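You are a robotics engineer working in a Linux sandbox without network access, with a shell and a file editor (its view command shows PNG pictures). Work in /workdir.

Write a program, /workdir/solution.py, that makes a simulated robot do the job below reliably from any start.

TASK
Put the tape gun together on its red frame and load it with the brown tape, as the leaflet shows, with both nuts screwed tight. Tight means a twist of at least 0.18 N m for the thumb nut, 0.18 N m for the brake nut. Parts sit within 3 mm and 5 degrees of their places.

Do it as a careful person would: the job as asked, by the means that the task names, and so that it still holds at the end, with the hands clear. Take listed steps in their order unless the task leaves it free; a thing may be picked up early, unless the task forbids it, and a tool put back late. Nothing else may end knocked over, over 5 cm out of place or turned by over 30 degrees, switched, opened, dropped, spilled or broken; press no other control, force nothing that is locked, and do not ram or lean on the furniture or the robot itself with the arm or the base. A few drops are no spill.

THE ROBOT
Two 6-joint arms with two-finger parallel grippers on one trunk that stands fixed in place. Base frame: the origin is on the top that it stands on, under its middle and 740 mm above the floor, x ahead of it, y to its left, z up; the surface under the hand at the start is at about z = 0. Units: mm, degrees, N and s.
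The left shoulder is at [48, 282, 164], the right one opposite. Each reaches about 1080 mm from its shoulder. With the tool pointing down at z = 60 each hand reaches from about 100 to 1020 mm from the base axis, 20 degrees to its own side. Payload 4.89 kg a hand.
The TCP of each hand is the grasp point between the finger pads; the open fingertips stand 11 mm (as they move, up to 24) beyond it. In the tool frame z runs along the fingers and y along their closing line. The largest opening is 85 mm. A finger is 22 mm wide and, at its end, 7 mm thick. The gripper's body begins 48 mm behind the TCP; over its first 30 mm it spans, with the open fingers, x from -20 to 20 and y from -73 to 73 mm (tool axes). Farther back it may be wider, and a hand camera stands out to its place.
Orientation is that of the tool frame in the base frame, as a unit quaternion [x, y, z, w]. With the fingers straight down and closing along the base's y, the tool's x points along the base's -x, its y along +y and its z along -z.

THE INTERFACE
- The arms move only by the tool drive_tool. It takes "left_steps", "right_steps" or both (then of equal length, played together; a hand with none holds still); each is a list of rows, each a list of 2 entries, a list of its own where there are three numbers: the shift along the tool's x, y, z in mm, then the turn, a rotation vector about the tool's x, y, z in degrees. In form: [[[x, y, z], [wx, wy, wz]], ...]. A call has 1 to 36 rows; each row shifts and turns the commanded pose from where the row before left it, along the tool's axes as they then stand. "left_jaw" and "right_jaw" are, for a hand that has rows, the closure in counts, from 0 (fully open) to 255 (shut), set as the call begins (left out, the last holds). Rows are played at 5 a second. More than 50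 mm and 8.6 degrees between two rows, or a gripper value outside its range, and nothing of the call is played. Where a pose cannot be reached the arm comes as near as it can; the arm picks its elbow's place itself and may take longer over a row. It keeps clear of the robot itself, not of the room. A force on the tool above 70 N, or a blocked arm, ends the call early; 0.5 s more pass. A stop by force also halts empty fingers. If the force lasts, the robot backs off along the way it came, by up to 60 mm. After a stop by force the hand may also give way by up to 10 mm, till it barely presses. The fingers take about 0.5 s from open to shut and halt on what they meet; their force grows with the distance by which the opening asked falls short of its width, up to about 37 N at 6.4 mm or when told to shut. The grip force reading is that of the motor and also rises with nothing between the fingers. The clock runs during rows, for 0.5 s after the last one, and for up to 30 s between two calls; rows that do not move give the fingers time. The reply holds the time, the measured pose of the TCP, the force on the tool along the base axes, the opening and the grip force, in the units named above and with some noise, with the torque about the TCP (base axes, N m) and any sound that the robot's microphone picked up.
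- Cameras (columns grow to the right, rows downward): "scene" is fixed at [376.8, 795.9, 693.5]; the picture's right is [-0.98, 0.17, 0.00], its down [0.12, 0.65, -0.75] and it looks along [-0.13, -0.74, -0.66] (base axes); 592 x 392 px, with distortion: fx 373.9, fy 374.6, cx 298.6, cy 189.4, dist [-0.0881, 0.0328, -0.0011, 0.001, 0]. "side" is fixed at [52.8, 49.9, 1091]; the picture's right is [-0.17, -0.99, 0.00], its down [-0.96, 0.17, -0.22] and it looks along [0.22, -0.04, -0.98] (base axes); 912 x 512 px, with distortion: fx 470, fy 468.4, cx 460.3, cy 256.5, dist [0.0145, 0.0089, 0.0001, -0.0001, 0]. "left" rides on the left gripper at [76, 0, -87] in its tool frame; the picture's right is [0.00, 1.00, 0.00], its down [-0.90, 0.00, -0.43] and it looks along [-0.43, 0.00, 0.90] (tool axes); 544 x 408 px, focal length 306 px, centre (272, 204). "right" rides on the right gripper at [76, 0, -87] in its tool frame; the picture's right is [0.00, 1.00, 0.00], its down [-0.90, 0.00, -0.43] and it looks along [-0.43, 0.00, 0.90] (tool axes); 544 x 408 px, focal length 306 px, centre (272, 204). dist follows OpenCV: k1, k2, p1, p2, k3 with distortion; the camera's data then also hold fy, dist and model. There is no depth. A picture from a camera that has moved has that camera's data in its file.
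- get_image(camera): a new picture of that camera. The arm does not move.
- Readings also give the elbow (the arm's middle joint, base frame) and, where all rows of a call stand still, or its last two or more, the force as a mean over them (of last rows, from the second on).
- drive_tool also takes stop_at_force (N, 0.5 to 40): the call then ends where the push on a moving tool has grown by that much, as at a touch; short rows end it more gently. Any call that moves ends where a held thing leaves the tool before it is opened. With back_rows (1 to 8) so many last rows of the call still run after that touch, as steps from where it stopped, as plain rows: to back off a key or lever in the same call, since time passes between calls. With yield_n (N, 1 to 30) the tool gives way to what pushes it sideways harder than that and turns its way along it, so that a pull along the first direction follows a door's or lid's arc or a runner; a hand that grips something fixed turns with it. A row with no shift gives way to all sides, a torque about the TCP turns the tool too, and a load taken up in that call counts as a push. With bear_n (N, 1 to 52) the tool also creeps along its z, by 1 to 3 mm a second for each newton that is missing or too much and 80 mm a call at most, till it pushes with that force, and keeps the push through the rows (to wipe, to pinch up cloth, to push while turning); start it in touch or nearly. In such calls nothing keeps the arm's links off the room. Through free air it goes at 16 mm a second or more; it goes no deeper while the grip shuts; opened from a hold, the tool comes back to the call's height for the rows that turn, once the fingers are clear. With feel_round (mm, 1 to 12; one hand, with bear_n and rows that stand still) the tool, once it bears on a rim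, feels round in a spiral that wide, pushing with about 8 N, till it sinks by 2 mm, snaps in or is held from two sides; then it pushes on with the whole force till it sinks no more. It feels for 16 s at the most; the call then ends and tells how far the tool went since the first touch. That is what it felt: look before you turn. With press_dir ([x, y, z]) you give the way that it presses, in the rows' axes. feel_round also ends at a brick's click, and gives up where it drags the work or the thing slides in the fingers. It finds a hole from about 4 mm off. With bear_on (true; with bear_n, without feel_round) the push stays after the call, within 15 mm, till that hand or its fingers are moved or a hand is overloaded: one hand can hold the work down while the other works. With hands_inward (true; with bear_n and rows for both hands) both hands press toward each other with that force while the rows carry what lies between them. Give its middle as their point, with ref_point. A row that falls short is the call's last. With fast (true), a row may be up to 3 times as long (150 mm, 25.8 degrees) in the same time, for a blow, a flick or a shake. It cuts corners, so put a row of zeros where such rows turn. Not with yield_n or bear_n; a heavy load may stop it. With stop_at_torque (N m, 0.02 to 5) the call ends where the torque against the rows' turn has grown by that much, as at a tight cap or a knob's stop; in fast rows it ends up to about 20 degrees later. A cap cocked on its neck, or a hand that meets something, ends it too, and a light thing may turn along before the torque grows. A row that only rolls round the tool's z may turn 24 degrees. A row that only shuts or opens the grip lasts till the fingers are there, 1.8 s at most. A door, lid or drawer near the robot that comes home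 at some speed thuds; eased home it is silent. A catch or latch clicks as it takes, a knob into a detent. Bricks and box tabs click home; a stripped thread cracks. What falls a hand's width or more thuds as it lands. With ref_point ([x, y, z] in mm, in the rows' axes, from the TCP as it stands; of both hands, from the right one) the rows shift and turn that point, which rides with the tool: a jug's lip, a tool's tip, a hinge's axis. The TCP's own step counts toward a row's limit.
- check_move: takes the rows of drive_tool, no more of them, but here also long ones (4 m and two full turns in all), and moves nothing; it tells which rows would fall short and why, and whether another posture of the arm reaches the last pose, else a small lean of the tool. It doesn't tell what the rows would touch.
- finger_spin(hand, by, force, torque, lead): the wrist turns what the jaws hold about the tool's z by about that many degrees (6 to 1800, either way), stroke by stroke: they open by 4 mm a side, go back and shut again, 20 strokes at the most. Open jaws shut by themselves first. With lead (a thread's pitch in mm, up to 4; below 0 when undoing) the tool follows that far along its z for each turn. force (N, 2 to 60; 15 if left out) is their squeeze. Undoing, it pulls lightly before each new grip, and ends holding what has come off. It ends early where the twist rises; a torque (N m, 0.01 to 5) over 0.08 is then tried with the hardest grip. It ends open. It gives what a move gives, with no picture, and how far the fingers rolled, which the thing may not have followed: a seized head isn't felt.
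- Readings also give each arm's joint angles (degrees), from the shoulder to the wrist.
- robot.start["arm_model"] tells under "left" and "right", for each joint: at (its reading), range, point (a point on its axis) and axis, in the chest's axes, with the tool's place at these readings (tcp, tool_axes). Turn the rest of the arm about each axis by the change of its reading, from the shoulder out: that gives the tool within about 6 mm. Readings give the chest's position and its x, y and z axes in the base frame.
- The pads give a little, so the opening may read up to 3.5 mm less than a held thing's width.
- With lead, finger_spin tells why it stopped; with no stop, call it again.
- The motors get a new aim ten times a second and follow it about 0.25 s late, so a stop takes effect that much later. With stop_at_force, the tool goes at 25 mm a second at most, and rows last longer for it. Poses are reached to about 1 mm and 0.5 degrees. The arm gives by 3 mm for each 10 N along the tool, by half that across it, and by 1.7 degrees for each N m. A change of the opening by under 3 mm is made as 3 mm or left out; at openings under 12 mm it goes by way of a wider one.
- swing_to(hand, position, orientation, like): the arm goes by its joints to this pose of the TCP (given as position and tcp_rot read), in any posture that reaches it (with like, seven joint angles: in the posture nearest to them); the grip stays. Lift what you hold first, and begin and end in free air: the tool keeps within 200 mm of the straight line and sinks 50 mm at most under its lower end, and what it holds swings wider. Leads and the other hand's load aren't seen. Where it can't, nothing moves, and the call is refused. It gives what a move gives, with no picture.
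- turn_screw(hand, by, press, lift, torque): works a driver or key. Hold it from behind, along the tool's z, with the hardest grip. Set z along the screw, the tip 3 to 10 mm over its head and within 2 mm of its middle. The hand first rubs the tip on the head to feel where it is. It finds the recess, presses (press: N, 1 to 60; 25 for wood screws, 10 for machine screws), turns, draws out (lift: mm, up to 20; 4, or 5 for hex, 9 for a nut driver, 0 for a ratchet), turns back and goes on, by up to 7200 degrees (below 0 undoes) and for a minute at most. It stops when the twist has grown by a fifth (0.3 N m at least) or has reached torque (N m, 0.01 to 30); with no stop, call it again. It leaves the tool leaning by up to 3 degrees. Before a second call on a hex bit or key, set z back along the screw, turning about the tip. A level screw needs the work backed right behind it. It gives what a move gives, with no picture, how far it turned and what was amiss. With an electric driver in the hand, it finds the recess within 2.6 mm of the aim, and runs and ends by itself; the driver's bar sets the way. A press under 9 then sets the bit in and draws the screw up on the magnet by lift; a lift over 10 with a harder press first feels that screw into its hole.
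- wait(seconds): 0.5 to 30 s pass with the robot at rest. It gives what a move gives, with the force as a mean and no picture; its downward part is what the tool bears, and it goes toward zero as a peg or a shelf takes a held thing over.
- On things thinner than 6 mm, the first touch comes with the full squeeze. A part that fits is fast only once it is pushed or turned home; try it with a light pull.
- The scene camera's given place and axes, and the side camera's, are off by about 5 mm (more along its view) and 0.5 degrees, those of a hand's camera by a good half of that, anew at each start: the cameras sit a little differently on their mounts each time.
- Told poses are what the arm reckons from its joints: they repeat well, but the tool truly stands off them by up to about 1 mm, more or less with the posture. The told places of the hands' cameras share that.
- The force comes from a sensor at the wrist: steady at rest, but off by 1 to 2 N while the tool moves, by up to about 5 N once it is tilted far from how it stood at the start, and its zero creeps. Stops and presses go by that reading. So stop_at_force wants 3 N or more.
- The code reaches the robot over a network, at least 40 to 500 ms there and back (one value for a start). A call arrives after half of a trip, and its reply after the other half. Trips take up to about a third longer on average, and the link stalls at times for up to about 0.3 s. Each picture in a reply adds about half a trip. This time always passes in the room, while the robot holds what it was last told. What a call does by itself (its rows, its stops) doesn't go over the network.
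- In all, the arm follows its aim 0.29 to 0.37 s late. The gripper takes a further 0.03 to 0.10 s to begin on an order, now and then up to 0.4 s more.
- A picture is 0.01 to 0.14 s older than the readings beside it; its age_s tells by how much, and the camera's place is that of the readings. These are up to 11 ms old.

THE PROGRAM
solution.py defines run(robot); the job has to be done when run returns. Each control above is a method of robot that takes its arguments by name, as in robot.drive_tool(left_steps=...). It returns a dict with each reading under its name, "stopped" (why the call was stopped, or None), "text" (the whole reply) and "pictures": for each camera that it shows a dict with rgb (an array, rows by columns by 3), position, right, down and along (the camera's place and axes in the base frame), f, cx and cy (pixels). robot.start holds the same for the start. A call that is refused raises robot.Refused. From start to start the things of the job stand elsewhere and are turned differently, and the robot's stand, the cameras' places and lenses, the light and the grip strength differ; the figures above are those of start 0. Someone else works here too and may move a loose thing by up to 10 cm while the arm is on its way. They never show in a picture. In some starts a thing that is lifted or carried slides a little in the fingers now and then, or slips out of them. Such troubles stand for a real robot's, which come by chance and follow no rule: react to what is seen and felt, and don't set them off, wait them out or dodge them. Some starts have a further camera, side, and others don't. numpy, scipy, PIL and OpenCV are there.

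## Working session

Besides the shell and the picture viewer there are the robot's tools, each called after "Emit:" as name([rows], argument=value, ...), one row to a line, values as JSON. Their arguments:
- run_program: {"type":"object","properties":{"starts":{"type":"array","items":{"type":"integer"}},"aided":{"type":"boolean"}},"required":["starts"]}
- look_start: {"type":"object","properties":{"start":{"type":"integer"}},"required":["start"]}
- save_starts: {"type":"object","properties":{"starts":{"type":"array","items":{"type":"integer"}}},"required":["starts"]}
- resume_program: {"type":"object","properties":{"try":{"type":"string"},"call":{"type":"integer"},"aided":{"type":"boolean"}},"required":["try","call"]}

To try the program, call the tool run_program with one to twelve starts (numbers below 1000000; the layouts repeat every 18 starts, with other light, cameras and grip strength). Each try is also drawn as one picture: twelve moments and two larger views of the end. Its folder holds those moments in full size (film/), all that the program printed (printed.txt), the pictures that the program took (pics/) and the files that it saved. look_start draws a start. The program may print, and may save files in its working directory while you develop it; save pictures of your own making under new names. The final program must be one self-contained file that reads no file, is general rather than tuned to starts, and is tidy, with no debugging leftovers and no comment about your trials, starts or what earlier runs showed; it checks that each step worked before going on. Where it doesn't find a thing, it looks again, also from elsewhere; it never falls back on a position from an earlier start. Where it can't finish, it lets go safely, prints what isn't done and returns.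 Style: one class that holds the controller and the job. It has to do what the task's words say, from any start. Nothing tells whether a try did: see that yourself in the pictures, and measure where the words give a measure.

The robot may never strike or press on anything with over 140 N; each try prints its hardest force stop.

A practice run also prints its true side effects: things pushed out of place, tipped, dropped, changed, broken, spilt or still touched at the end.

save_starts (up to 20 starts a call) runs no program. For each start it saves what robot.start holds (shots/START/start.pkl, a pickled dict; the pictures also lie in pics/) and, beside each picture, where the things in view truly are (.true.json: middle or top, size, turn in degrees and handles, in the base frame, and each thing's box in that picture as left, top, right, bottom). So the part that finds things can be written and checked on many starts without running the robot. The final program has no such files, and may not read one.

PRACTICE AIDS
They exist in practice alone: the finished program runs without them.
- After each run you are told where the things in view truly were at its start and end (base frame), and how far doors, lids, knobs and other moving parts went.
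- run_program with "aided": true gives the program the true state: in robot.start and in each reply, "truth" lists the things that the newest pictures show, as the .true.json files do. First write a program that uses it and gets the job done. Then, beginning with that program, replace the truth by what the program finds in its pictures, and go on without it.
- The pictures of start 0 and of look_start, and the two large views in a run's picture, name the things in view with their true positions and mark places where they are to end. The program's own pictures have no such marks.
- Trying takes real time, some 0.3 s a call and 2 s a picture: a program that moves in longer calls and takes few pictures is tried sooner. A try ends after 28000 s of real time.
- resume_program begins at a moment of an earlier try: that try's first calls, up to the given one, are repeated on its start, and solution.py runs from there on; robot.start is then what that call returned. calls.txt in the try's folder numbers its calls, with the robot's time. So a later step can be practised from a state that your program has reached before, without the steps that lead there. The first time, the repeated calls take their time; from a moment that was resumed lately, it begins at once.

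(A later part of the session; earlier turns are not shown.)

Emit:
run_program(starts=[77,78,79,80,81,82])

```text
start 77: the program ran to its end; ended at 1009 s after 422 calls; force stops 0; side effects: none; picture: runs/033_start77/film.png
truly, at the start (base frame, mm): wiper flap middle [252.0, 137.0, 26.0], turned -101.0 degrees; pressure roller middle [170.0, 132.0, 26.0], turned 19.0 degrees; pistol grip middle [344.0, 314.0, 22.0], turned -76.0 degrees; cheek bar middle [330.0, 189.0, 14.0], turned -92.0 degrees; tape hub middle [229.0, -40.0, 26.0], turned -162.0 degrees; parcel tape middle [265.0, -300.0, 24.0], turned -22.0 degrees; brake disc middle [460.0, -227.0, 5.0], turned 34.0 degrees; thumb nut middle [158.0, 325.0, 8.0], turned 70.0 degrees; brake nut middle [371.0, -199.0, 8.0], turned 82.0 degrees; leaflet middle [634.0, 77.0, 133.0], turned -92.0 degrees; rib rest middle [330.0, 189.0, 6.0], turned -2.0 degrees; tape gun frame middle [431.0, -48.0, 52.0], turned -90.0 degrees
truly, at the end (base frame, mm): wiper flap middle [410.0, 16.0, 42.0], turned -91.0 degrees; pressure roller middle [388.0, -18.0, 42.0], turned 29.0 degrees; pistol grip middle [333.0, -77.0, 46.0], turned -90.0 degrees; cheek bar middle [388.0, -35.0, 70.0], turned -90.0 degrees; tape hub middle [457.0, -93.0, 42.0], turned -180.0 degrees; parcel tape middle [456.0, -93.0, 43.0], turned 23.0 degrees; brake disc middle [457.0, -93.0, 73.0], turned 34.0 degrees; thumb nut middle [387.0, -58.0, 80.0], turned -108.0 degrees; brake nut middle [457.0, -94.0, 86.0], turned 57.0 degrees

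start 78: the program ran to its end; ended at 1015 s after 406 calls; force stops 0; side effects: none; picture: runs/033_start78/film.png
truly, at the start (base frame, mm): wiper flap middle [175.0, 126.0, 26.0], turned -173.0 degrees; pressure roller middle [183.0, 40.0, 26.0], turned -18.0 degrees; pistol grip middle [82.0, 230.0, 22.0], turned 161.0 degrees; cheek bar middle [310.0, 139.0, 14.0], turned -99.0 degrees; tape hub middle [55.0, -292.0, 26.0], turned -53.0 degrees; parcel tape middle [397.0, -359.0, 24.0], turned 17.0 degrees; brake disc middle [334.0, -240.0, 5.0], turned -95.0 degrees; thumb nut middle [189.0, -249.0, 8.0], turned 6.0 degrees; brake nut middle [171.0, -349.0, 8.0], turned 115.0 degrees; leaflet middle [478.0, -31.0, 133.0], turned -89.0 degrees; tape gun frame middle [281.0, -98.0, 52.0], turned -90.0 degrees; rib rest middle [310.0, 139.0, 6.0], turned -9.0 degrees
truly, at the end (base frame, mm): wiper flap middle [259.0, -34.0, 42.0], turned -90.0 degrees; pressure roller middle [237.0, -68.0, 42.0], turned -40.0 degrees; pistol grip middle [183.0, -127.0, 46.0], turned -90.0 degrees; cheek bar middle [238.0, -84.0, 70.0], turned -90.0 degrees; tape hub middle [307.0, -143.0, 42.0], turned -90.0 degrees; parcel tape middle [308.0, -142.0, 43.0], turned 21.0 degrees; brake disc middle [307.0, -142.0, 73.0], turned -111.0 degrees; thumb nut middle [237.0, -108.0, 80.0], turned -26.0 degrees; brake nut middle [307.0, -143.0, 86.0], turned 174.0 degrees

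start 79: the program ran to its end; ended at 1120 s after 398 calls; force stops 0; side effects: none; picture: runs/033_start79/film.png
truly, at the start (base frame, mm): wiper flap middle [211.0, 69.0, 26.0], turned -138.0 degrees; pressure roller middle [316.0, 470.0, 26.0], turned 79.0 degrees; pistol grip middle [255.0, 302.0, 22.0], turned 30.0 degrees; cheek bar middle [415.0, 263.0, 14.0], turned -69.0 degrees; tape hub middle [159.0, -154.0, 26.0], turned 144.0 degrees; parcel tape middle [419.0, -218.0, 24.0], turned 65.0 degrees; brake disc middle [249.0, -353.0, 5.0], turned 137.0 degrees; thumb nut middle [343.0, 173.0, 8.0], turned -44.0 degrees; brake nut middle [260.0, -64.0, 8.0], turned 176.0 degrees; leaflet middle [634.0, 78.0, 133.0], turned -91.0 degrees; tape gun frame middle [431.0, 2.0, 52.0], turned -90.0 degrees; rib rest middle [415.0, 263.0, 6.0], turned 21.0 degrees
truly, at the end (base frame, mm): wiper flap middle [409.0, 66.0, 42.0], turned -89.0 degrees; pressure roller middle [387.0, 31.0, 42.0], turned -40.0 degrees; pistol grip middle [333.0, -29.0, 46.0], turned -90.0 degrees; cheek bar middle [388.0, 15.0, 70.0], turned -90.0 degrees; tape hub middle [457.0, -43.0, 42.0], turned 179.0 degrees; parcel tape middle [458.0, -43.0, 43.0], turned 65.0 degrees; brake disc middle [457.0, -43.0, 73.0], turned 150.0 degrees; thumb nut middle [387.0, -8.0, 80.0], turned -159.0 degrees; brake nut middle [458.0, -43.0, 86.0], turned 122.0 degrees

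start 80: the program ran to its end; ended at 1005 s after 389 calls; force stops 0; side effects: none; picture: runs/033_start80/film.png
truly, at the start (base frame, mm): wiper flap middle [326.0, 127.0, 26.0], turned -175.0 degrees; pressure roller middle [86.0, 27.0, 26.0], turned -78.0 degrees; pistol grip middle [395.0, 328.0, 22.0], turned 37.0 degrees; cheek bar middle [460.0, 131.0, 14.0], turned -66.0 degrees; tape hub middle [234.0, -272.0, 26.0], turned 24.0 degrees; parcel tape middle [460.0, -459.0, 24.0], turned -66.0 degrees; brake disc middle [191.0, -62.0, 5.0], turned -73.0 degrees; thumb nut middle [319.0, 49.0, 8.0], turned -173.0 degrees; brake nut middle [331.0, -307.0, 8.0], turned 124.0 degrees; rib rest middle [460.0, 131.0, 6.0], turned 24.0 degrees; leaflet middle [630.0, -63.0, 133.0], turned -90.0 degrees; tape gun frame middle [431.0, -98.0, 52.0], turned -90.0 degrees
truly, at the end (base frame, mm): wiper flap middle [409.0, -34.0, 42.0], turned -90.0 degrees; pressure roller middle [387.0, -68.0, 42.0], turned 166.0 degrees; pistol grip middle [333.0, -128.0, 46.0], turned -90.0 degrees; cheek bar middle [388.0, -85.0, 70.0], turned -90.0 degrees; tape hub middle [458.0, -144.0, 42.0], turned -1.0 degrees; parcel tape middle [458.0, -144.0, 43.0], turned 27.0 degrees; brake disc middle [457.0, -143.0, 73.0], turned -59.0 degrees; thumb nut middle [387.0, -108.0, 80.0], turned 104.0 degrees; brake nut middle [457.0, -143.0, 86.0], turned 110.0 degrees

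start 81: the program ran to its end; ended at 1077 s after 389 calls; force stops 0; side effects: none; picture: runs/033_start81/film.png
truly, at the start (base frame, mm): wiper flap middle [258.0, 84.0, 26.0], turned 98.0 degrees; pressure roller middle [333.0, 317.0, 26.0], turned 97.0 degrees; pistol grip middle [107.0, 182.0, 22.0], turned -173.0 degrees; cheek bar middle [349.0, 142.0, 14.0], turned -96.0 degrees; tape hub middle [207.0, -233.0, 26.0], turned -110.0 degrees; parcel tape middle [294.0, -409.0, 24.0], turned 146.0 degrees; brake disc middle [308.0, -212.0, 5.0], turned -108.0 degrees; thumb nut middle [259.0, 224.0, 8.0], turned 88.0 degrees; brake nut middle [377.0, -217.0, 8.0], turned -137.0 degrees; leaflet middle [531.0, 11.0, 133.0], turned -88.0 degrees; rib rest middle [349.0, 142.0, 6.0], turned -6.0 degrees; tape gun frame middle [331.0, -48.0, 52.0], turned -90.0 degrees
truly, at the end (base frame, mm): wiper flap middle [309.0, 15.0, 42.0], turned -90.0 degrees; pressure roller middle [287.0, -18.0, 42.0], turned 106.0 degrees; pistol grip middle [233.0, -78.0, 46.0], turned -90.0 degrees; cheek bar middle [288.0, -35.0, 70.0], turned -90.0 degrees; tape hub middle [357.0, -93.0, 42.0], turned -90.0 degrees; parcel tape middle [357.0, -93.0, 43.0], turned 145.0 degrees; brake disc middle [356.0, -94.0, 73.0], turned -94.0 degrees; thumb nut middle [287.0, -58.0, 80.0], turned -10.0 degrees; brake nut middle [357.0, -93.0, 86.0], turned -168.0 degrees

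start 82: the program ran to its end; ended at 1063 s after 407 calls; force stops 0; side effects: none; picture: runs/033_start82/film.png
truly, at the start (base frame, mm): wiper flap middle [269.0, 28.0, 26.0], turned 47.0 degrees; pressure roller middle [285.0, 116.0, 26.0], turned 1.0 degrees; pistol grip middle [269.0, 259.0, 22.0], turned 7.0 degrees; cheek bar middle [453.0, 154.0, 14.0], turned -79.0 degrees; tape hub middle [584.0, -280.0, 26.0], turned 87.0 degrees; parcel tape middle [352.0, -420.0, 24.0], turned -53.0 degrees; brake disc middle [308.0, -176.0, 5.0], turned 148.0 degrees; thumb nut middle [244.0, -65.0, 8.0], turned -34.0 degrees; brake nut middle [227.0, -417.0, 8.0], turned -3.0 degrees; leaflet middle [632.0, 2.0, 133.0], turned -90.0 degrees; rib rest middle [453.0, 154.0, 6.0], turned 11.0 degrees; tape gun frame middle [431.0, -48.0, 52.0], turned -90.0 degrees
truly, at the end (base frame, mm): wiper flap middle [408.0, 16.0, 42.0], turned -89.0 degrees; pressure roller middle [388.0, -18.0, 42.0], turned 28.0 degrees; pistol grip middle [334.0, -79.0, 46.0], turned -89.0 degrees; cheek bar middle [388.0, -34.0, 70.0], turned -89.0 degrees; tape hub middle [458.0, -92.0, 42.0], turned 91.0 degrees; parcel tape middle [458.0, -92.0, 43.0], turned -52.0 degrees; brake disc middle [458.0, -92.0, 73.0], turned 148.0 degrees; thumb nut middle [388.0, -58.0, 80.0], turned -131.0 degrees; brake nut middle [459.0, -92.0, 86.0], turned 66.0 degrees
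```

Emit:
run_program(starts=[83,84,85,86,87,88])

```text
start 83: the program ran to its end; ended at 1089 s after 395 calls; force stops 0; side effects: none; picture: runs/034_start83/film.png
truly, at the start (base frame, mm): wiper flap middle [276.0, 212.0, 26.0], turned 127.0 degrees; pressure roller middle [67.0, 274.0, 26.0], turned 115.0 degrees; pistol grip middle [328.0, 341.0, 22.0], turned -69.0 degrees; cheek bar middle [366.0, 141.0, 14.0], turned -62.0 degrees; tape hub middle [135.0, -52.0, 26.0], turned -163.0 degrees; parcel tape middle [438.0, -380.0, 24.0], turned 119.0 degrees; brake disc middle [208.0, -285.0, 5.0], turned 131.0 degrees; thumb nut middle [273.0, -167.0, 8.0], turned 120.0 degrees; brake nut middle [337.0, -241.0, 8.0], turned -98.0 degrees; leaflet middle [582.0, 2.0, 133.0], turned -90.0 degrees; tape gun frame middle [381.0, -48.0, 52.0], turned -90.0 degrees; rib rest middle [366.0, 141.0, 6.0], turned 28.0 degrees
truly, at the end (base frame, mm): wiper flap middle [358.0, 16.0, 42.0], turned -89.0 degrees; pressure roller middle [337.0, -18.0, 42.0], turned 59.0 degrees; pistol grip middle [284.0, -79.0, 46.0], turned -89.0 degrees; cheek bar middle [338.0, -35.0, 70.0], turned -89.0 degrees; tape hub middle [409.0, -92.0, 42.0], turned 91.0 degrees; parcel tape middle [409.0, -92.0, 43.0], turned 119.0 degrees; brake disc middle [408.0, -92.0, 73.0], turned 149.0 degrees; thumb nut middle [338.0, -58.0, 80.0], turned 48.0 degrees; brake nut middle [409.0, -92.0, 86.0], turned -170.0 degrees

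start 84: the program ran to its end; ended at 1224 s after 455 calls; force stops 0; side effects: none; picture: runs/034_start84/film.png
truly, at the start (base frame, mm): wiper flap middle [348.0, 240.0, 26.0], turned -148.0 degrees; pressure roller middle [279.0, 134.0, 26.0], turned -72.0 degrees; pistol grip middle [474.0, 415.0, 22.0], turned -13.0 degrees; cheek bar middle [467.0, 257.0, 14.0], turned -99.0 degrees; tape hub middle [208.0, -149.0, 26.0], turned 58.0 degrees; parcel tape middle [514.0, -288.0, 24.0], turned -78.0 degrees; brake disc middle [508.0, -145.0, 5.0], turned 68.0 degrees; thumb nut middle [263.0, -49.0, 8.0], turned 79.0 degrees; brake nut middle [212.0, -359.0, 8.0], turned -95.0 degrees; leaflet middle [640.0, 113.0, 133.0], turned -89.0 degrees; rib rest middle [467.0, 257.0, 6.0], turned -9.0 degrees; tape gun frame middle [431.0, 2.0, 52.0], turned -90.0 degrees
truly, at the end (base frame, mm): wiper flap middle [409.0, 66.0, 42.0], turned -90.0 degrees; pressure roller middle [387.0, 32.0, 42.0], turned -55.0 degrees; pistol grip middle [333.0, -27.0, 46.0], turned -90.0 degrees; cheek bar middle [388.0, 16.0, 70.0], turned -90.0 degrees; tape hub middle [457.0, -43.0, 42.0], turned 90.0 degrees; parcel tape middle [457.0, -42.0, 43.0], turned -76.0 degrees; brake disc middle [457.0, -42.0, 73.0], turned 37.0 degrees; thumb nut middle [387.0, -8.0, 80.0], turned 31.0 degrees; brake nut middle [457.0, -43.0, 86.0], turned -127.0 degrees
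Fitting the pistol grip: a part slipped out of the fingers.

start 85: the program ran to its end; ended at 1022 s after 415 calls; force stops 0; side effects: none; picture: runs/034_start85/film.png
truly, at the start (base frame, mm): wiper flap middle [125.0, 110.0, 26.0], turned -47.0 degrees; pressure roller middle [330.0, 221.0, 26.0], turned -24.0 degrees; pistol grip middle [234.0, 351.0, 22.0], turned -139.0 degrees; cheek bar middle [287.0, 126.0, 14.0], turned -117.0 degrees; tape hub middle [226.0, -77.0, 26.0], turned -99.0 degrees; parcel tape middle [205.0, -229.0, 24.0], turned -15.0 degrees; brake disc middle [303.0, -255.0, 5.0], turned 98.0 degrees; thumb nut middle [217.0, 7.0, 8.0], turned 159.0 degrees; brake nut middle [528.0, -283.0, 8.0], turned -105.0 degrees; leaflet middle [583.0, 81.0, 133.0], turned -91.0 degrees; rib rest middle [287.0, 126.0, 6.0], turned -27.0 degrees; tape gun frame middle [381.0, -48.0, 52.0], turned -90.0 degrees
truly, at the end (base frame, mm): wiper flap middle [359.0, 16.0, 42.0], turned -89.0 degrees; pressure roller middle [337.0, -18.0, 42.0], turned -5.0 degrees; pistol grip middle [284.0, -78.0, 46.0], turned -90.0 degrees; cheek bar middle [338.0, -34.0, 70.0], turned -90.0 degrees; tape hub middle [408.0, -93.0, 42.0], turned -88.0 degrees; parcel tape middle [408.0, -94.0, 43.0], turned -11.0 degrees; brake disc middle [407.0, -93.0, 73.0], turned 114.0 degrees; thumb nut middle [337.0, -58.0, 80.0], turned 145.0 degrees; brake nut middle [408.0, -93.0, 86.0], turned -143.0 degrees

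start 86: the program ran to its end; ended at 1411 s after 564 calls; force stops 0; side effects: none; picture: runs/034_start86/film.png
truly, at the start (base frame, mm): wiper flap middle [128.0, 30.0, 26.0], turned 83.0 degrees; pressure roller middle [250.0, 87.0, 26.0], turned 100.0 degrees; pistol grip middle [304.0, 384.0, 22.0], turned 80.0 degrees; cheek bar middle [428.0, 210.0, 14.0], turned -70.0 degrees; tape hub middle [283.0, -232.0, 26.0], turned 1.0 degrees; parcel tape middle [398.0, -407.0, 24.0], turned -41.0 degrees; brake disc middle [203.0, -372.0, 5.0], turned 18.0 degrees; thumb nut middle [189.0, -42.0, 8.0], turned 115.0 degrees; brake nut middle [584.0, -242.0, 8.0], turned 56.0 degrees; leaflet middle [634.0, 41.0, 133.0], turned -87.0 degrees; tape gun frame middle [431.0, 2.0, 52.0], turned -90.0 degrees; rib rest middle [428.0, 210.0, 6.0], turned 20.0 degrees
truly, at the end (base frame, mm): wiper flap middle [408.0, 67.0, 42.0], turned -90.0 degrees; pressure roller middle [387.0, 32.0, 42.0], turned 113.0 degrees; pistol grip middle [334.0, -28.0, 46.0], turned -89.0 degrees; cheek bar middle [388.0, 16.0, 70.0], turned -89.0 degrees; tape hub middle [458.0, -42.0, 42.0], turned 1.0 degrees; parcel tape middle [458.0, -41.0, 43.0], turned -84.0 degrees; brake disc middle [458.0, -41.0, 73.0], turned 166.0 degrees; thumb nut middle [388.0, -8.0, 80.0], turned 52.0 degrees; brake nut middle [458.0, -42.0, 86.0], turned 78.0 degrees
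Fitting the wiper flap: a part slipped out of the fingers.
Fitting the wiper flap: the wiper flap has slid too far in the fingers.
Fitting the wiper flap: the wiper flap is not where it was.
Fitting the wiper flap: the wiper flap is not where it was.
Fitting the brake disc: the hand cannot go down to the brake disc.

start 87: the program ran to its end; ended at 1006 s after 404 calls; force stops 0; side effects: none; picture: runs/034_start87/film.png
truly, at the start (base frame, mm): wiper flap middle [133.0, 22.0, 26.0], turned -23.0 degrees; pressure roller middle [277.0, 260.0, 26.0], turned -149.0 degrees; pistol grip middle [478.0, 392.0, 22.0], turned 74.0 degrees; cheek bar middle [421.0, 159.0, 14.0], turned -67.0 degrees; tape hub middle [299.0, -297.0, 26.0], turned 129.0 degrees; parcel tape middle [498.0, -349.0, 24.0], turned -35.0 degrees; brake disc middle [412.0, -458.0, 5.0], turned -48.0 degrees; thumb nut middle [129.0, 153.0, 8.0], turned -103.0 degrees; brake nut middle [438.0, -216.0, 8.0], turned 126.0 degrees; leaflet middle [637.0, -6.0, 133.0], turned -91.0 degrees; tape gun frame middle [431.0, -48.0, 52.0], turned -90.0 degrees; rib rest middle [421.0, 159.0, 6.0], turned 23.0 degrees
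truly, at the end (base frame, mm): wiper flap middle [409.0, 15.0, 42.0], turned -90.0 degrees; pressure roller middle [387.0, -19.0, 42.0], turned -134.0 degrees; pistol grip middle [334.0, -78.0, 46.0], turned -90.0 degrees; cheek bar middle [388.0, -36.0, 70.0], turned -90.0 degrees; tape hub middle [458.0, -93.0, 42.0], turned -179.0 degrees; parcel tape middle [457.0, -93.0, 43.0], turned -32.0 degrees; brake disc middle [457.0, -93.0, 73.0], turned 12.0 degrees; thumb nut middle [387.0, -59.0, 80.0], turned 145.0 degrees; brake nut middle [458.0, -93.0, 86.0], turned 41.0 degrees

start 88: the program ran to its end; ended at 1074 s after 398 calls; force stops 0; side effects: none; picture: runs/034_start88/film.png
truly, at the start (base frame, mm): wiper flap middle [376.0, 32.0, 26.0], turned -84.0 degrees; pressure roller middle [376.0, 248.0, 26.0], turned 118.0 degrees; pistol grip middle [150.0, 265.0, 22.0], turned -145.0 degrees; cheek bar middle [311.0, 125.0, 14.0], turned -85.0 degrees; tape hub middle [110.0, -250.0, 26.0], turned -98.0 degrees; parcel tape middle [393.0, -381.0, 24.0], turned 143.0 degrees; brake disc middle [197.0, -67.0, 5.0], turned -99.0 degrees; thumb nut middle [160.0, 27.0, 8.0], turned -173.0 degrees; brake nut middle [116.0, -117.0, 8.0], turned -158.0 degrees; leaflet middle [525.0, -71.0, 133.0], turned -90.0 degrees; rib rest middle [311.0, 125.0, 6.0], turned 5.0 degrees; tape gun frame middle [331.0, -98.0, 52.0], turned -90.0 degrees
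truly, at the end (base frame, mm): wiper flap middle [308.0, -34.0, 42.0], turned -89.0 degrees; pressure roller middle [288.0, -67.0, 42.0], turned 59.0 degrees; pistol grip middle [234.0, -128.0, 46.0], turned -89.0 degrees; cheek bar middle [288.0, -84.0, 70.0], turned -89.0 degrees; tape hub middle [358.0, -142.0, 42.0], turned 0.0 degrees; parcel tape middle [358.0, -141.0, 43.0], turned -170.0 degrees; brake disc middle [358.0, -141.0, 73.0], turned -81.0 degrees; thumb nut middle [288.0, -108.0, 80.0], turned 86.0 degrees; brake nut middle [358.0, -141.0, 86.0], turned 150.0 degrees; leaflet middle [525.0, -71.0, 133.0], turned -90.0 degrees
```

View /workdir/runs/034_start86/film.png

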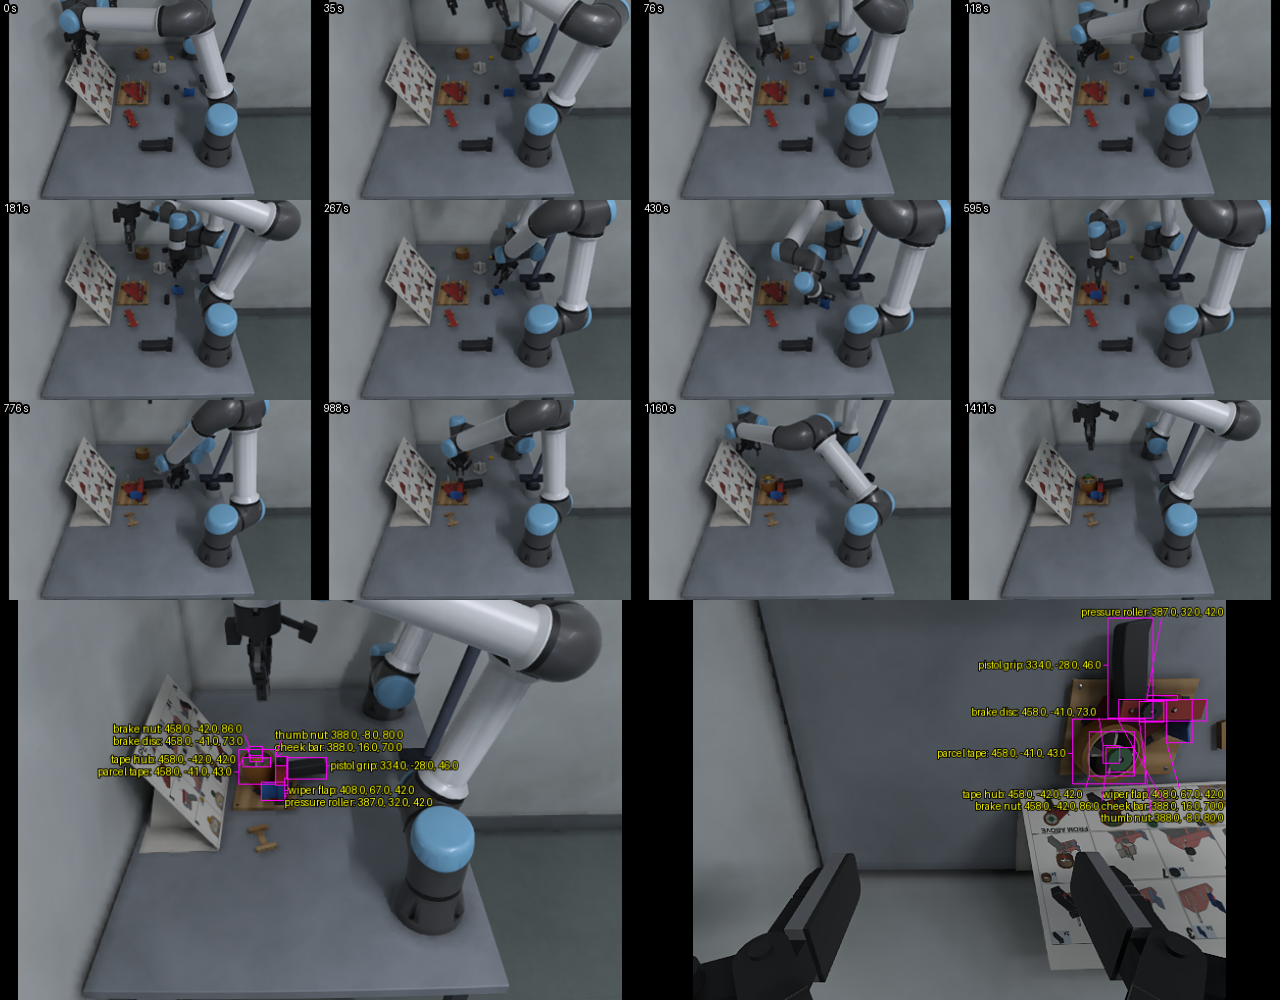

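```bash
cd /workdir; sed -n 40,190p runs/034_start86/calls.txt | awk '{printf "%s:%s %s | ", $1,$2,$4} END{print ""}' | cut -c1-5000; ls runs/034_start86/pics | grep png | tr '\n' ' '; echo; cat /tmp/z.py | head -30
```

```text
40:47.9 drive_tool | 41:48.0 check_move | 42:55.8 drive_tool | 43:57.1 wait | 44:57.3 get_image | 45:57.8 check_move | 46:62.2 drive_tool | 47:63.4 wait | 48:63.6 get_image | 49:64.0 check_move | 50:69.0 drive_tool | 51:70.2 wait | 52:70.3 get_image | 53:70.8 check_move | 54:75.7 drive_tool | 55:77.0 wait | 56:77.1 get_image | 57:77.6 check_move | 58:81.9 drive_tool | 59:83.1 wait | 60:83.2 get_image | 61:85.8 check_move | 62:90.6 drive_tool | 63:95.3 drive_tool | 64:95.5 check_move | 65:100.1 drive_tool | 66:104.5 drive_tool | 67:105.6 wait | 68:105.8 get_image | 69:106.2 check_move | 70:110.6 drive_tool | 71:111.8 wait | 72:111.9 get_image | 73:112.3 check_move | 74:116.7 drive_tool | 75:117.8 wait | 76:118.0 get_image | 77:118.4 check_move | 78:120.8 drive_tool | 79:120.9 check_move | 80:125.8 drive_tool | 81:127.0 wait | 82:127.2 get_image | 83:127.6 check_move | 84:132.0 drive_tool | 85:133.1 wait | 86:133.3 get_image | 87:145.7 check_move | 88:152.2 drive_tool | 89:152.4 check_move | 90:159.4 drive_tool | 91:160.6 wait | 92:160.8 get_image | 93:162.1 check_move | 94:164.4 drive_tool | 95:165.6 drive_tool | 96:170.5 drive_tool | 97:172.7 drive_tool | 98:174.2 drive_tool | 99:175.4 wait | 100:175.6 get_image | 101:176.5 check_move | 102:181.2 drive_tool | 103:183.3 drive_tool | 104:183.5 check_move | 105:189.5 drive_tool | 106:189.7 check_move | 107:196.6 drive_tool | 108:197.8 drive_tool | 109:198.9 drive_tool | 110:200.1 wait | 111:200.2 get_image | 112:200.6 check_move | 113:208.4 drive_tool | 114:209.6 wait | 115:209.8 get_image | 116:211.6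 check_move | 117:216.6 drive_tool | 118:221.5 drive_tool | 119:222.7 wait | 120:222.9 get_image | 121:223.3 check_move | 122:225.1 drive_tool | 123:225.2 check_move | 124:231.2 drive_tool | 125:232.4 wait | 126:232.6 get_image | 127:233.0 check_move | 128:237.3 drive_tool | 129:238.5 wait | 130:238.9 get_image | 131:252.0 check_move | 132:257.4 drive_tool | 133:262.7 drive_tool | 134:263.9 wait | 135:264.1 get_image | 136:265.1 check_move | 137:267.2 drive_tool | 138:268.4 drive_tool | 139:275.1 drive_tool | 140:277.3 drive_tool | 141:279.2 drive_tool | 142:280.4 wait | 143:280.6 get_image | 144:282.6 drive_tool | 145:282.9 check_move | 146:289.6 drive_tool | 147:296.3 drive_tool | 148:297.5 drive_tool | 149:299.6 drive_tool | 150:301.4 drive_tool | 151:302.9 drive_tool | 152:303.6 check_move | 153:309.2 drive_tool | 154:310.4 drive_tool | 155:312.9 drive_tool | 156:313.1 check_move | 157:319.9 drive_tool | 158:321.0 wait | 159:321.2 get_image | 160:322.6 check_move | 161:329.7 drive_tool | 162:329.9 check_move | 163:335.5 drive_tool | 164:337.7 drive_tool | 165:338.9 wait | 166:339.0 get_image | 167:339.5 check_move | 168:347.0 drive_tool | 169:348.2 wait | 170:348.4 get_image | 171:350.4 check_move | 172:355.0 drive_tool | 173:355.1 check_move | 174:360.3 drive_tool | 175:361.5 wait | 176:361.6 get_image | 177:362.1 check_move | 178:366.4 drive_tool | 179:367.6 wait | 180:367.8 get_image | 181:368.2 check_move | 182:371.8 drive_tool | 183:373.0 wait | 184:373.1 get_image | 185:384.4 check_move | 186:388.4 drive_tool | 187:389.5 wait | 188:389.7 get_image | 189:390.9 check_move | 190:393.0 drive_tool | 
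000_left.png 000_right.png 000_scene.png 000_side.png 009_left.png 014_left.png 019_left.png 023_left.png 028_right.png 033_right.png 038_right.png 045_right.png 053_right.png 058_right.png 063_right.png 068_right.png 073_right.png 084_left.png 089_left.png 094_left.png 101_left.png 106_left.png 114_right.png 123_right.png 136_left.png 141_left.png 147_left.png 153_left.png 158_left.png 164_left.png 173_left.png 192_right.png 200_left.png 204_left.png 211_right.png 215_right.png 219_right.png 224_right.png 233_right.png 248_right.png 256_left.png 260_left.png 267_right.png 271_right.png 275_right.png 280_right.png 288_right.png 302_right.png 311_right.png 315_right.png 326_right.png 330_right.png 338_right.png 342_right.png 353_right.png 357_right.png 366_right.png 371_right.png 383_right.png 390_left.png 399_left.png 403_left.png 413_left.png 419_left.png 428_left.png 433_left.png 442_left.png 446_left.png 459_left.png 471_left.png 479_left.png 484_left.png 494_left.png 499_left.png 507_left.png 512_left.png 522_left.png 529_left.png 536_left.png 544_left.png 549_left.png 559_left.png 565_left.png 574_left.png 578_left.png 587_left.png 591_left.png 604_left.png 615_right.png 619_right.png 
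import sys; sys.path.insert(0,'/tmp')
from w import *
# z.py RUN x y z half views...
run=sys.argv[1]; P=np.array([float(a) for a in sys.argv[2:5]]); half=float(sys.argv[5]); out=[]
for n in sys.argv[6:]:
    j,v=restore(run,n); L=carry(inverse(v['camera']),P); px=project(v,L); s=200/(half*v['focal']/L[2])
    im=(255*(v['rgb']/255.)**.5).astype(np.uint8)
    im=cv2.warpAffine(im,np.array([[s,0,200-px[0]*s],[0,s,200-px[1]*s]]),(400,400),flags=cv2.INTER_CUBIC)[::-1,::-1].copy()
    cv2.putText(im,n,(4,16),0,.6,(255,255,0),1); out.append(im)
tile(out,4,'/workdir/pics/a.png')
```

```bash
cd /workdir; cat > /tmp/sheet.py <<'E'
import sys,cv2,numpy as np,glob
run=sys.argv[1]; out=[]
for n in sys.argv[2:]:
    f=glob.glob(f'/workdir/runs/{run}/pics/{int(n):03d}_*.png')[0]
    im=cv2.imread(f); im=(255*(im/255.)**.7).astype(np.uint8)[::-1,::-1].copy()
    im=cv2.resize(im,(408,306),interpolation=cv2.INTER_AREA)
    cv2.putText(im,f.split('/')[-1],(4,16),0,.55,(0,255,255),1); out.append(im)
while len(out)%4: out.append(np.zeros_like(out[0]))
cv2.imwrite('/workdir/pics/a.png',np.vstack([np.hstack(out[i:i+4]) for i in range(0,len(out),4)]))
E
python3 /tmp/sheet.py 034_start86 114 123 136 164 173 192 200 211 224 233 248 256 267 280 288 302; ls runs/032_start72/pics | grep png | tr '\n' ' '; sed -n 225,290p runs/032_start72/calls.txt | awk '{printf "%s:%s %s | ", $1,$2,$4} END{print ""}'
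```

```text
000_left.png 000_right.png 000_scene.png 000_side.png 009_left.png 014_left.png 019_left.png 024_left.png 028_right.png 033_right.png 038_right.png 045_right.png 053_right.png 058_right.png 063_right.png 068_right.png 073_right.png 084_left.png 089_left.png 096_left.png 103_left.png 108_left.png 119_right.png 128_right.png 133_right.png 149_left.png 158_left.png 162_left.png 174_left.png 182_right.png 191_right.png 195_right.png 206_right.png 214_left.png 223_left.png 231_left.png 242_left.png 250_right.png 258_right.png 263_right.png 272_right.png 280_left.png 293_left.png 299_left.png 308_left.png 312_left.png 321_left.png 326_left.png 340_left.png 349_left.png 357_left.png 363_left.png 373_left.png 377_left.png 386_left.png 390_left.png 400_left.png 404_left.png 413_left.png 417_left.png 427_left.png 432_left.png 440_left.png 444_left.png 453_left.png 457_left.png 471_left.png 483_right.png 487_right.png 225:468.6 drive_tool | 226:470.2 drive_tool | 227:473.4 drive_tool | 228:474.8 drive_tool | 229:477.1 drive_tool | 230:479.0 drive_tool | 231:481.6 drive_tool | 232:482.8 wait | 233:483.1 get_image | 234:484.1 check_move | 235:489.6 drive_tool | 236:489.9 check_move | 237:495.8 drive_tool | 238:497.1 drive_tool | 239:498.4 wait | 240:498.7 get_image | 241:499.6 check_move | 242:501.9 drive_tool | 243:503.3 drive_tool | 244:509.6 drive_tool | 245:512.1 drive_tool | 246:514.5 drive_tool | 247:517.0 drive_tool | 248:520.1 drive_tool | 249:520.4 check_move | 250:523.0 drive_tool | 251:524.2 wait | 252:524.5 get_image | 253:525.6 check_move | 254:527.8 drive_tool | 255:528.1 check_move | 256:530.0 drive_tool | 257:531.2 wait | 258:531.5 get_image | 259:532.3 check_move | 260:534.7 drive_tool | 261:536.0 drive_tool | 262:542.1 drive_tool | 263:544.5 drive_tool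 | 264:546.2 drive_tool | 265:547.5 wait | 266:547.7 get_image | 267:548.5 check_move | 268:554.5 drive_tool | 269:555.8 wait | 270:556.0 get_image | 271:557.9 drive_tool | 272:559.4 drive_tool | 273:561.8 drive_tool | 274:563.1 drive_tool | 275:565.4 drive_tool | 276:567.3 drive_tool | 277:569.9 drive_tool | 278:571.1 wait | 279:571.4 get_image | 280:572.2 check_move | 281:574.1 drive_tool | 282:575.4 wait | 283:575.7 get_image | 284:578.6 drive_tool | 285:580.1 drive_tool | 286:582.9 drive_tool | 287:647.5 finger_spin | 288:710.9 finger_spin | 289:745.7 finger_spin | 290:747.6 drive_tool | 
```

View /workdir/pics/a.png

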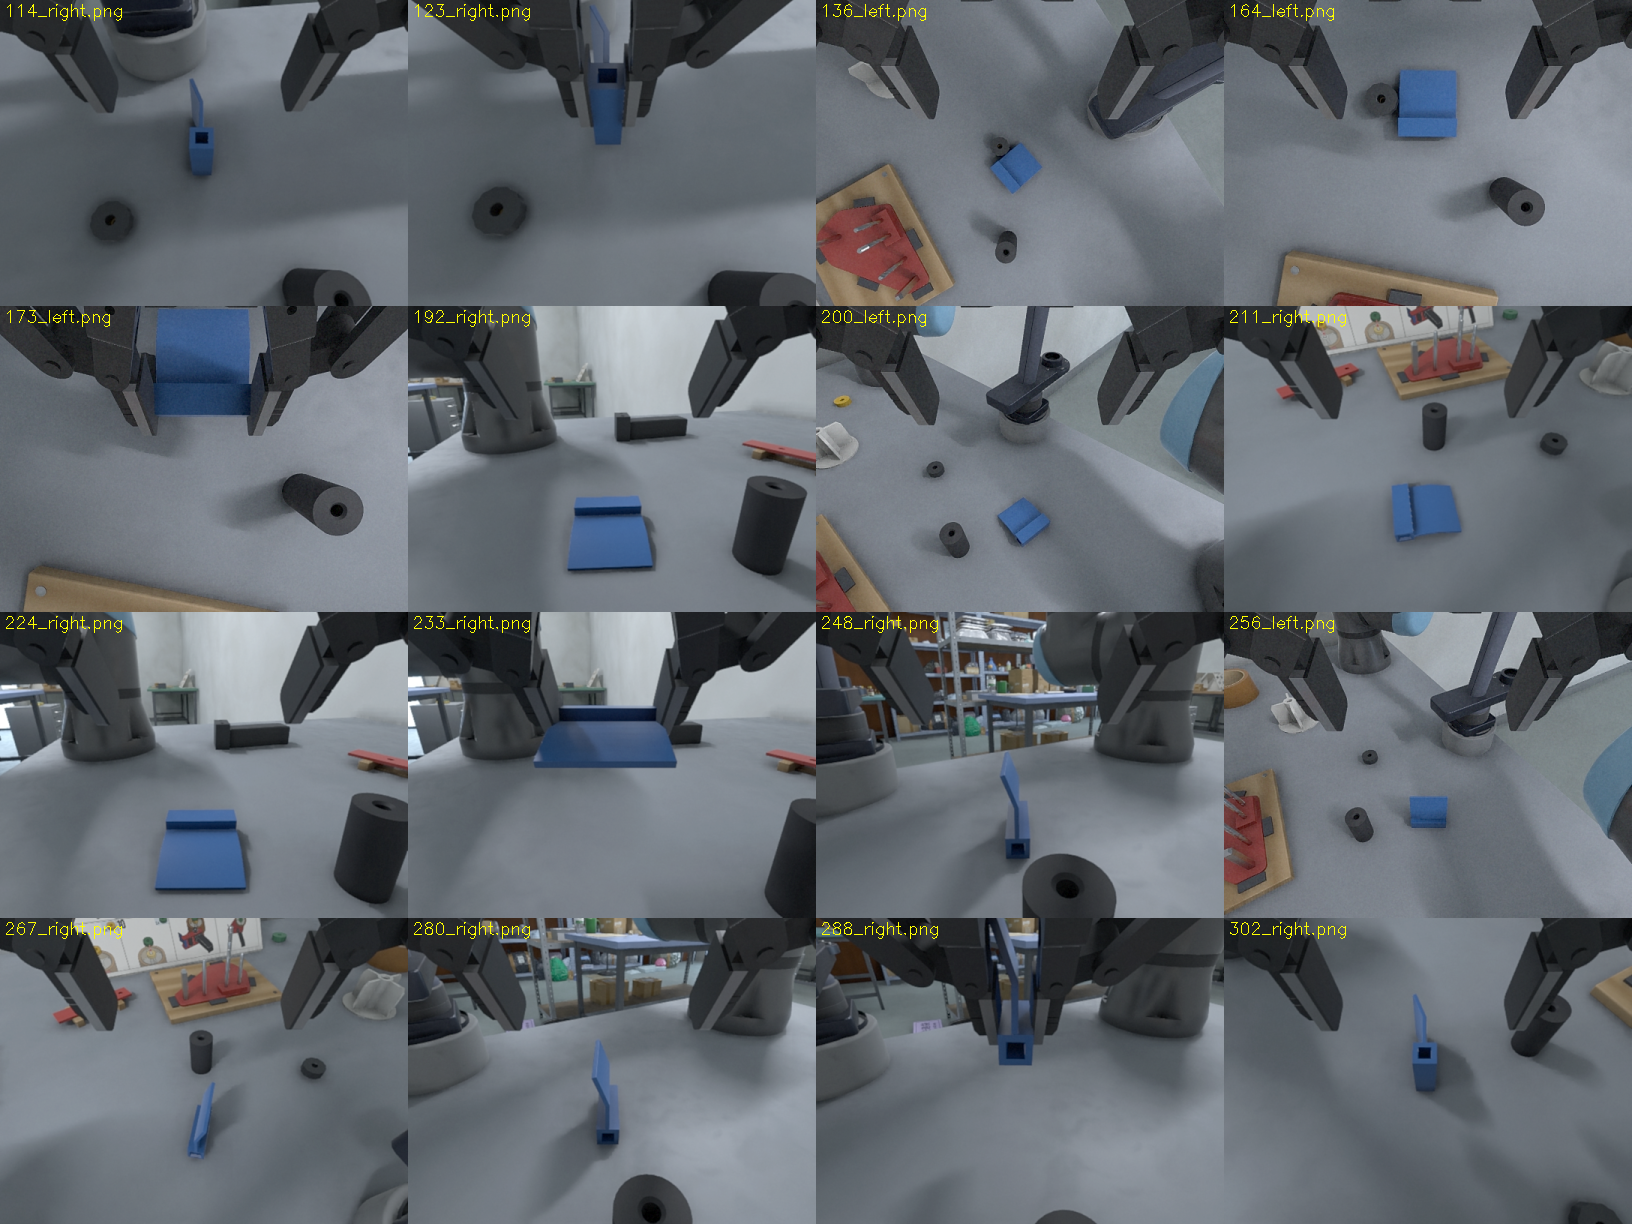

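```bash
cd /workdir; python3 /tmp/sheet.py 032_start72 119 128 133 149 250 258 263 272 280 293 299 308 312 321 326 340
```

```text
(no output)
```

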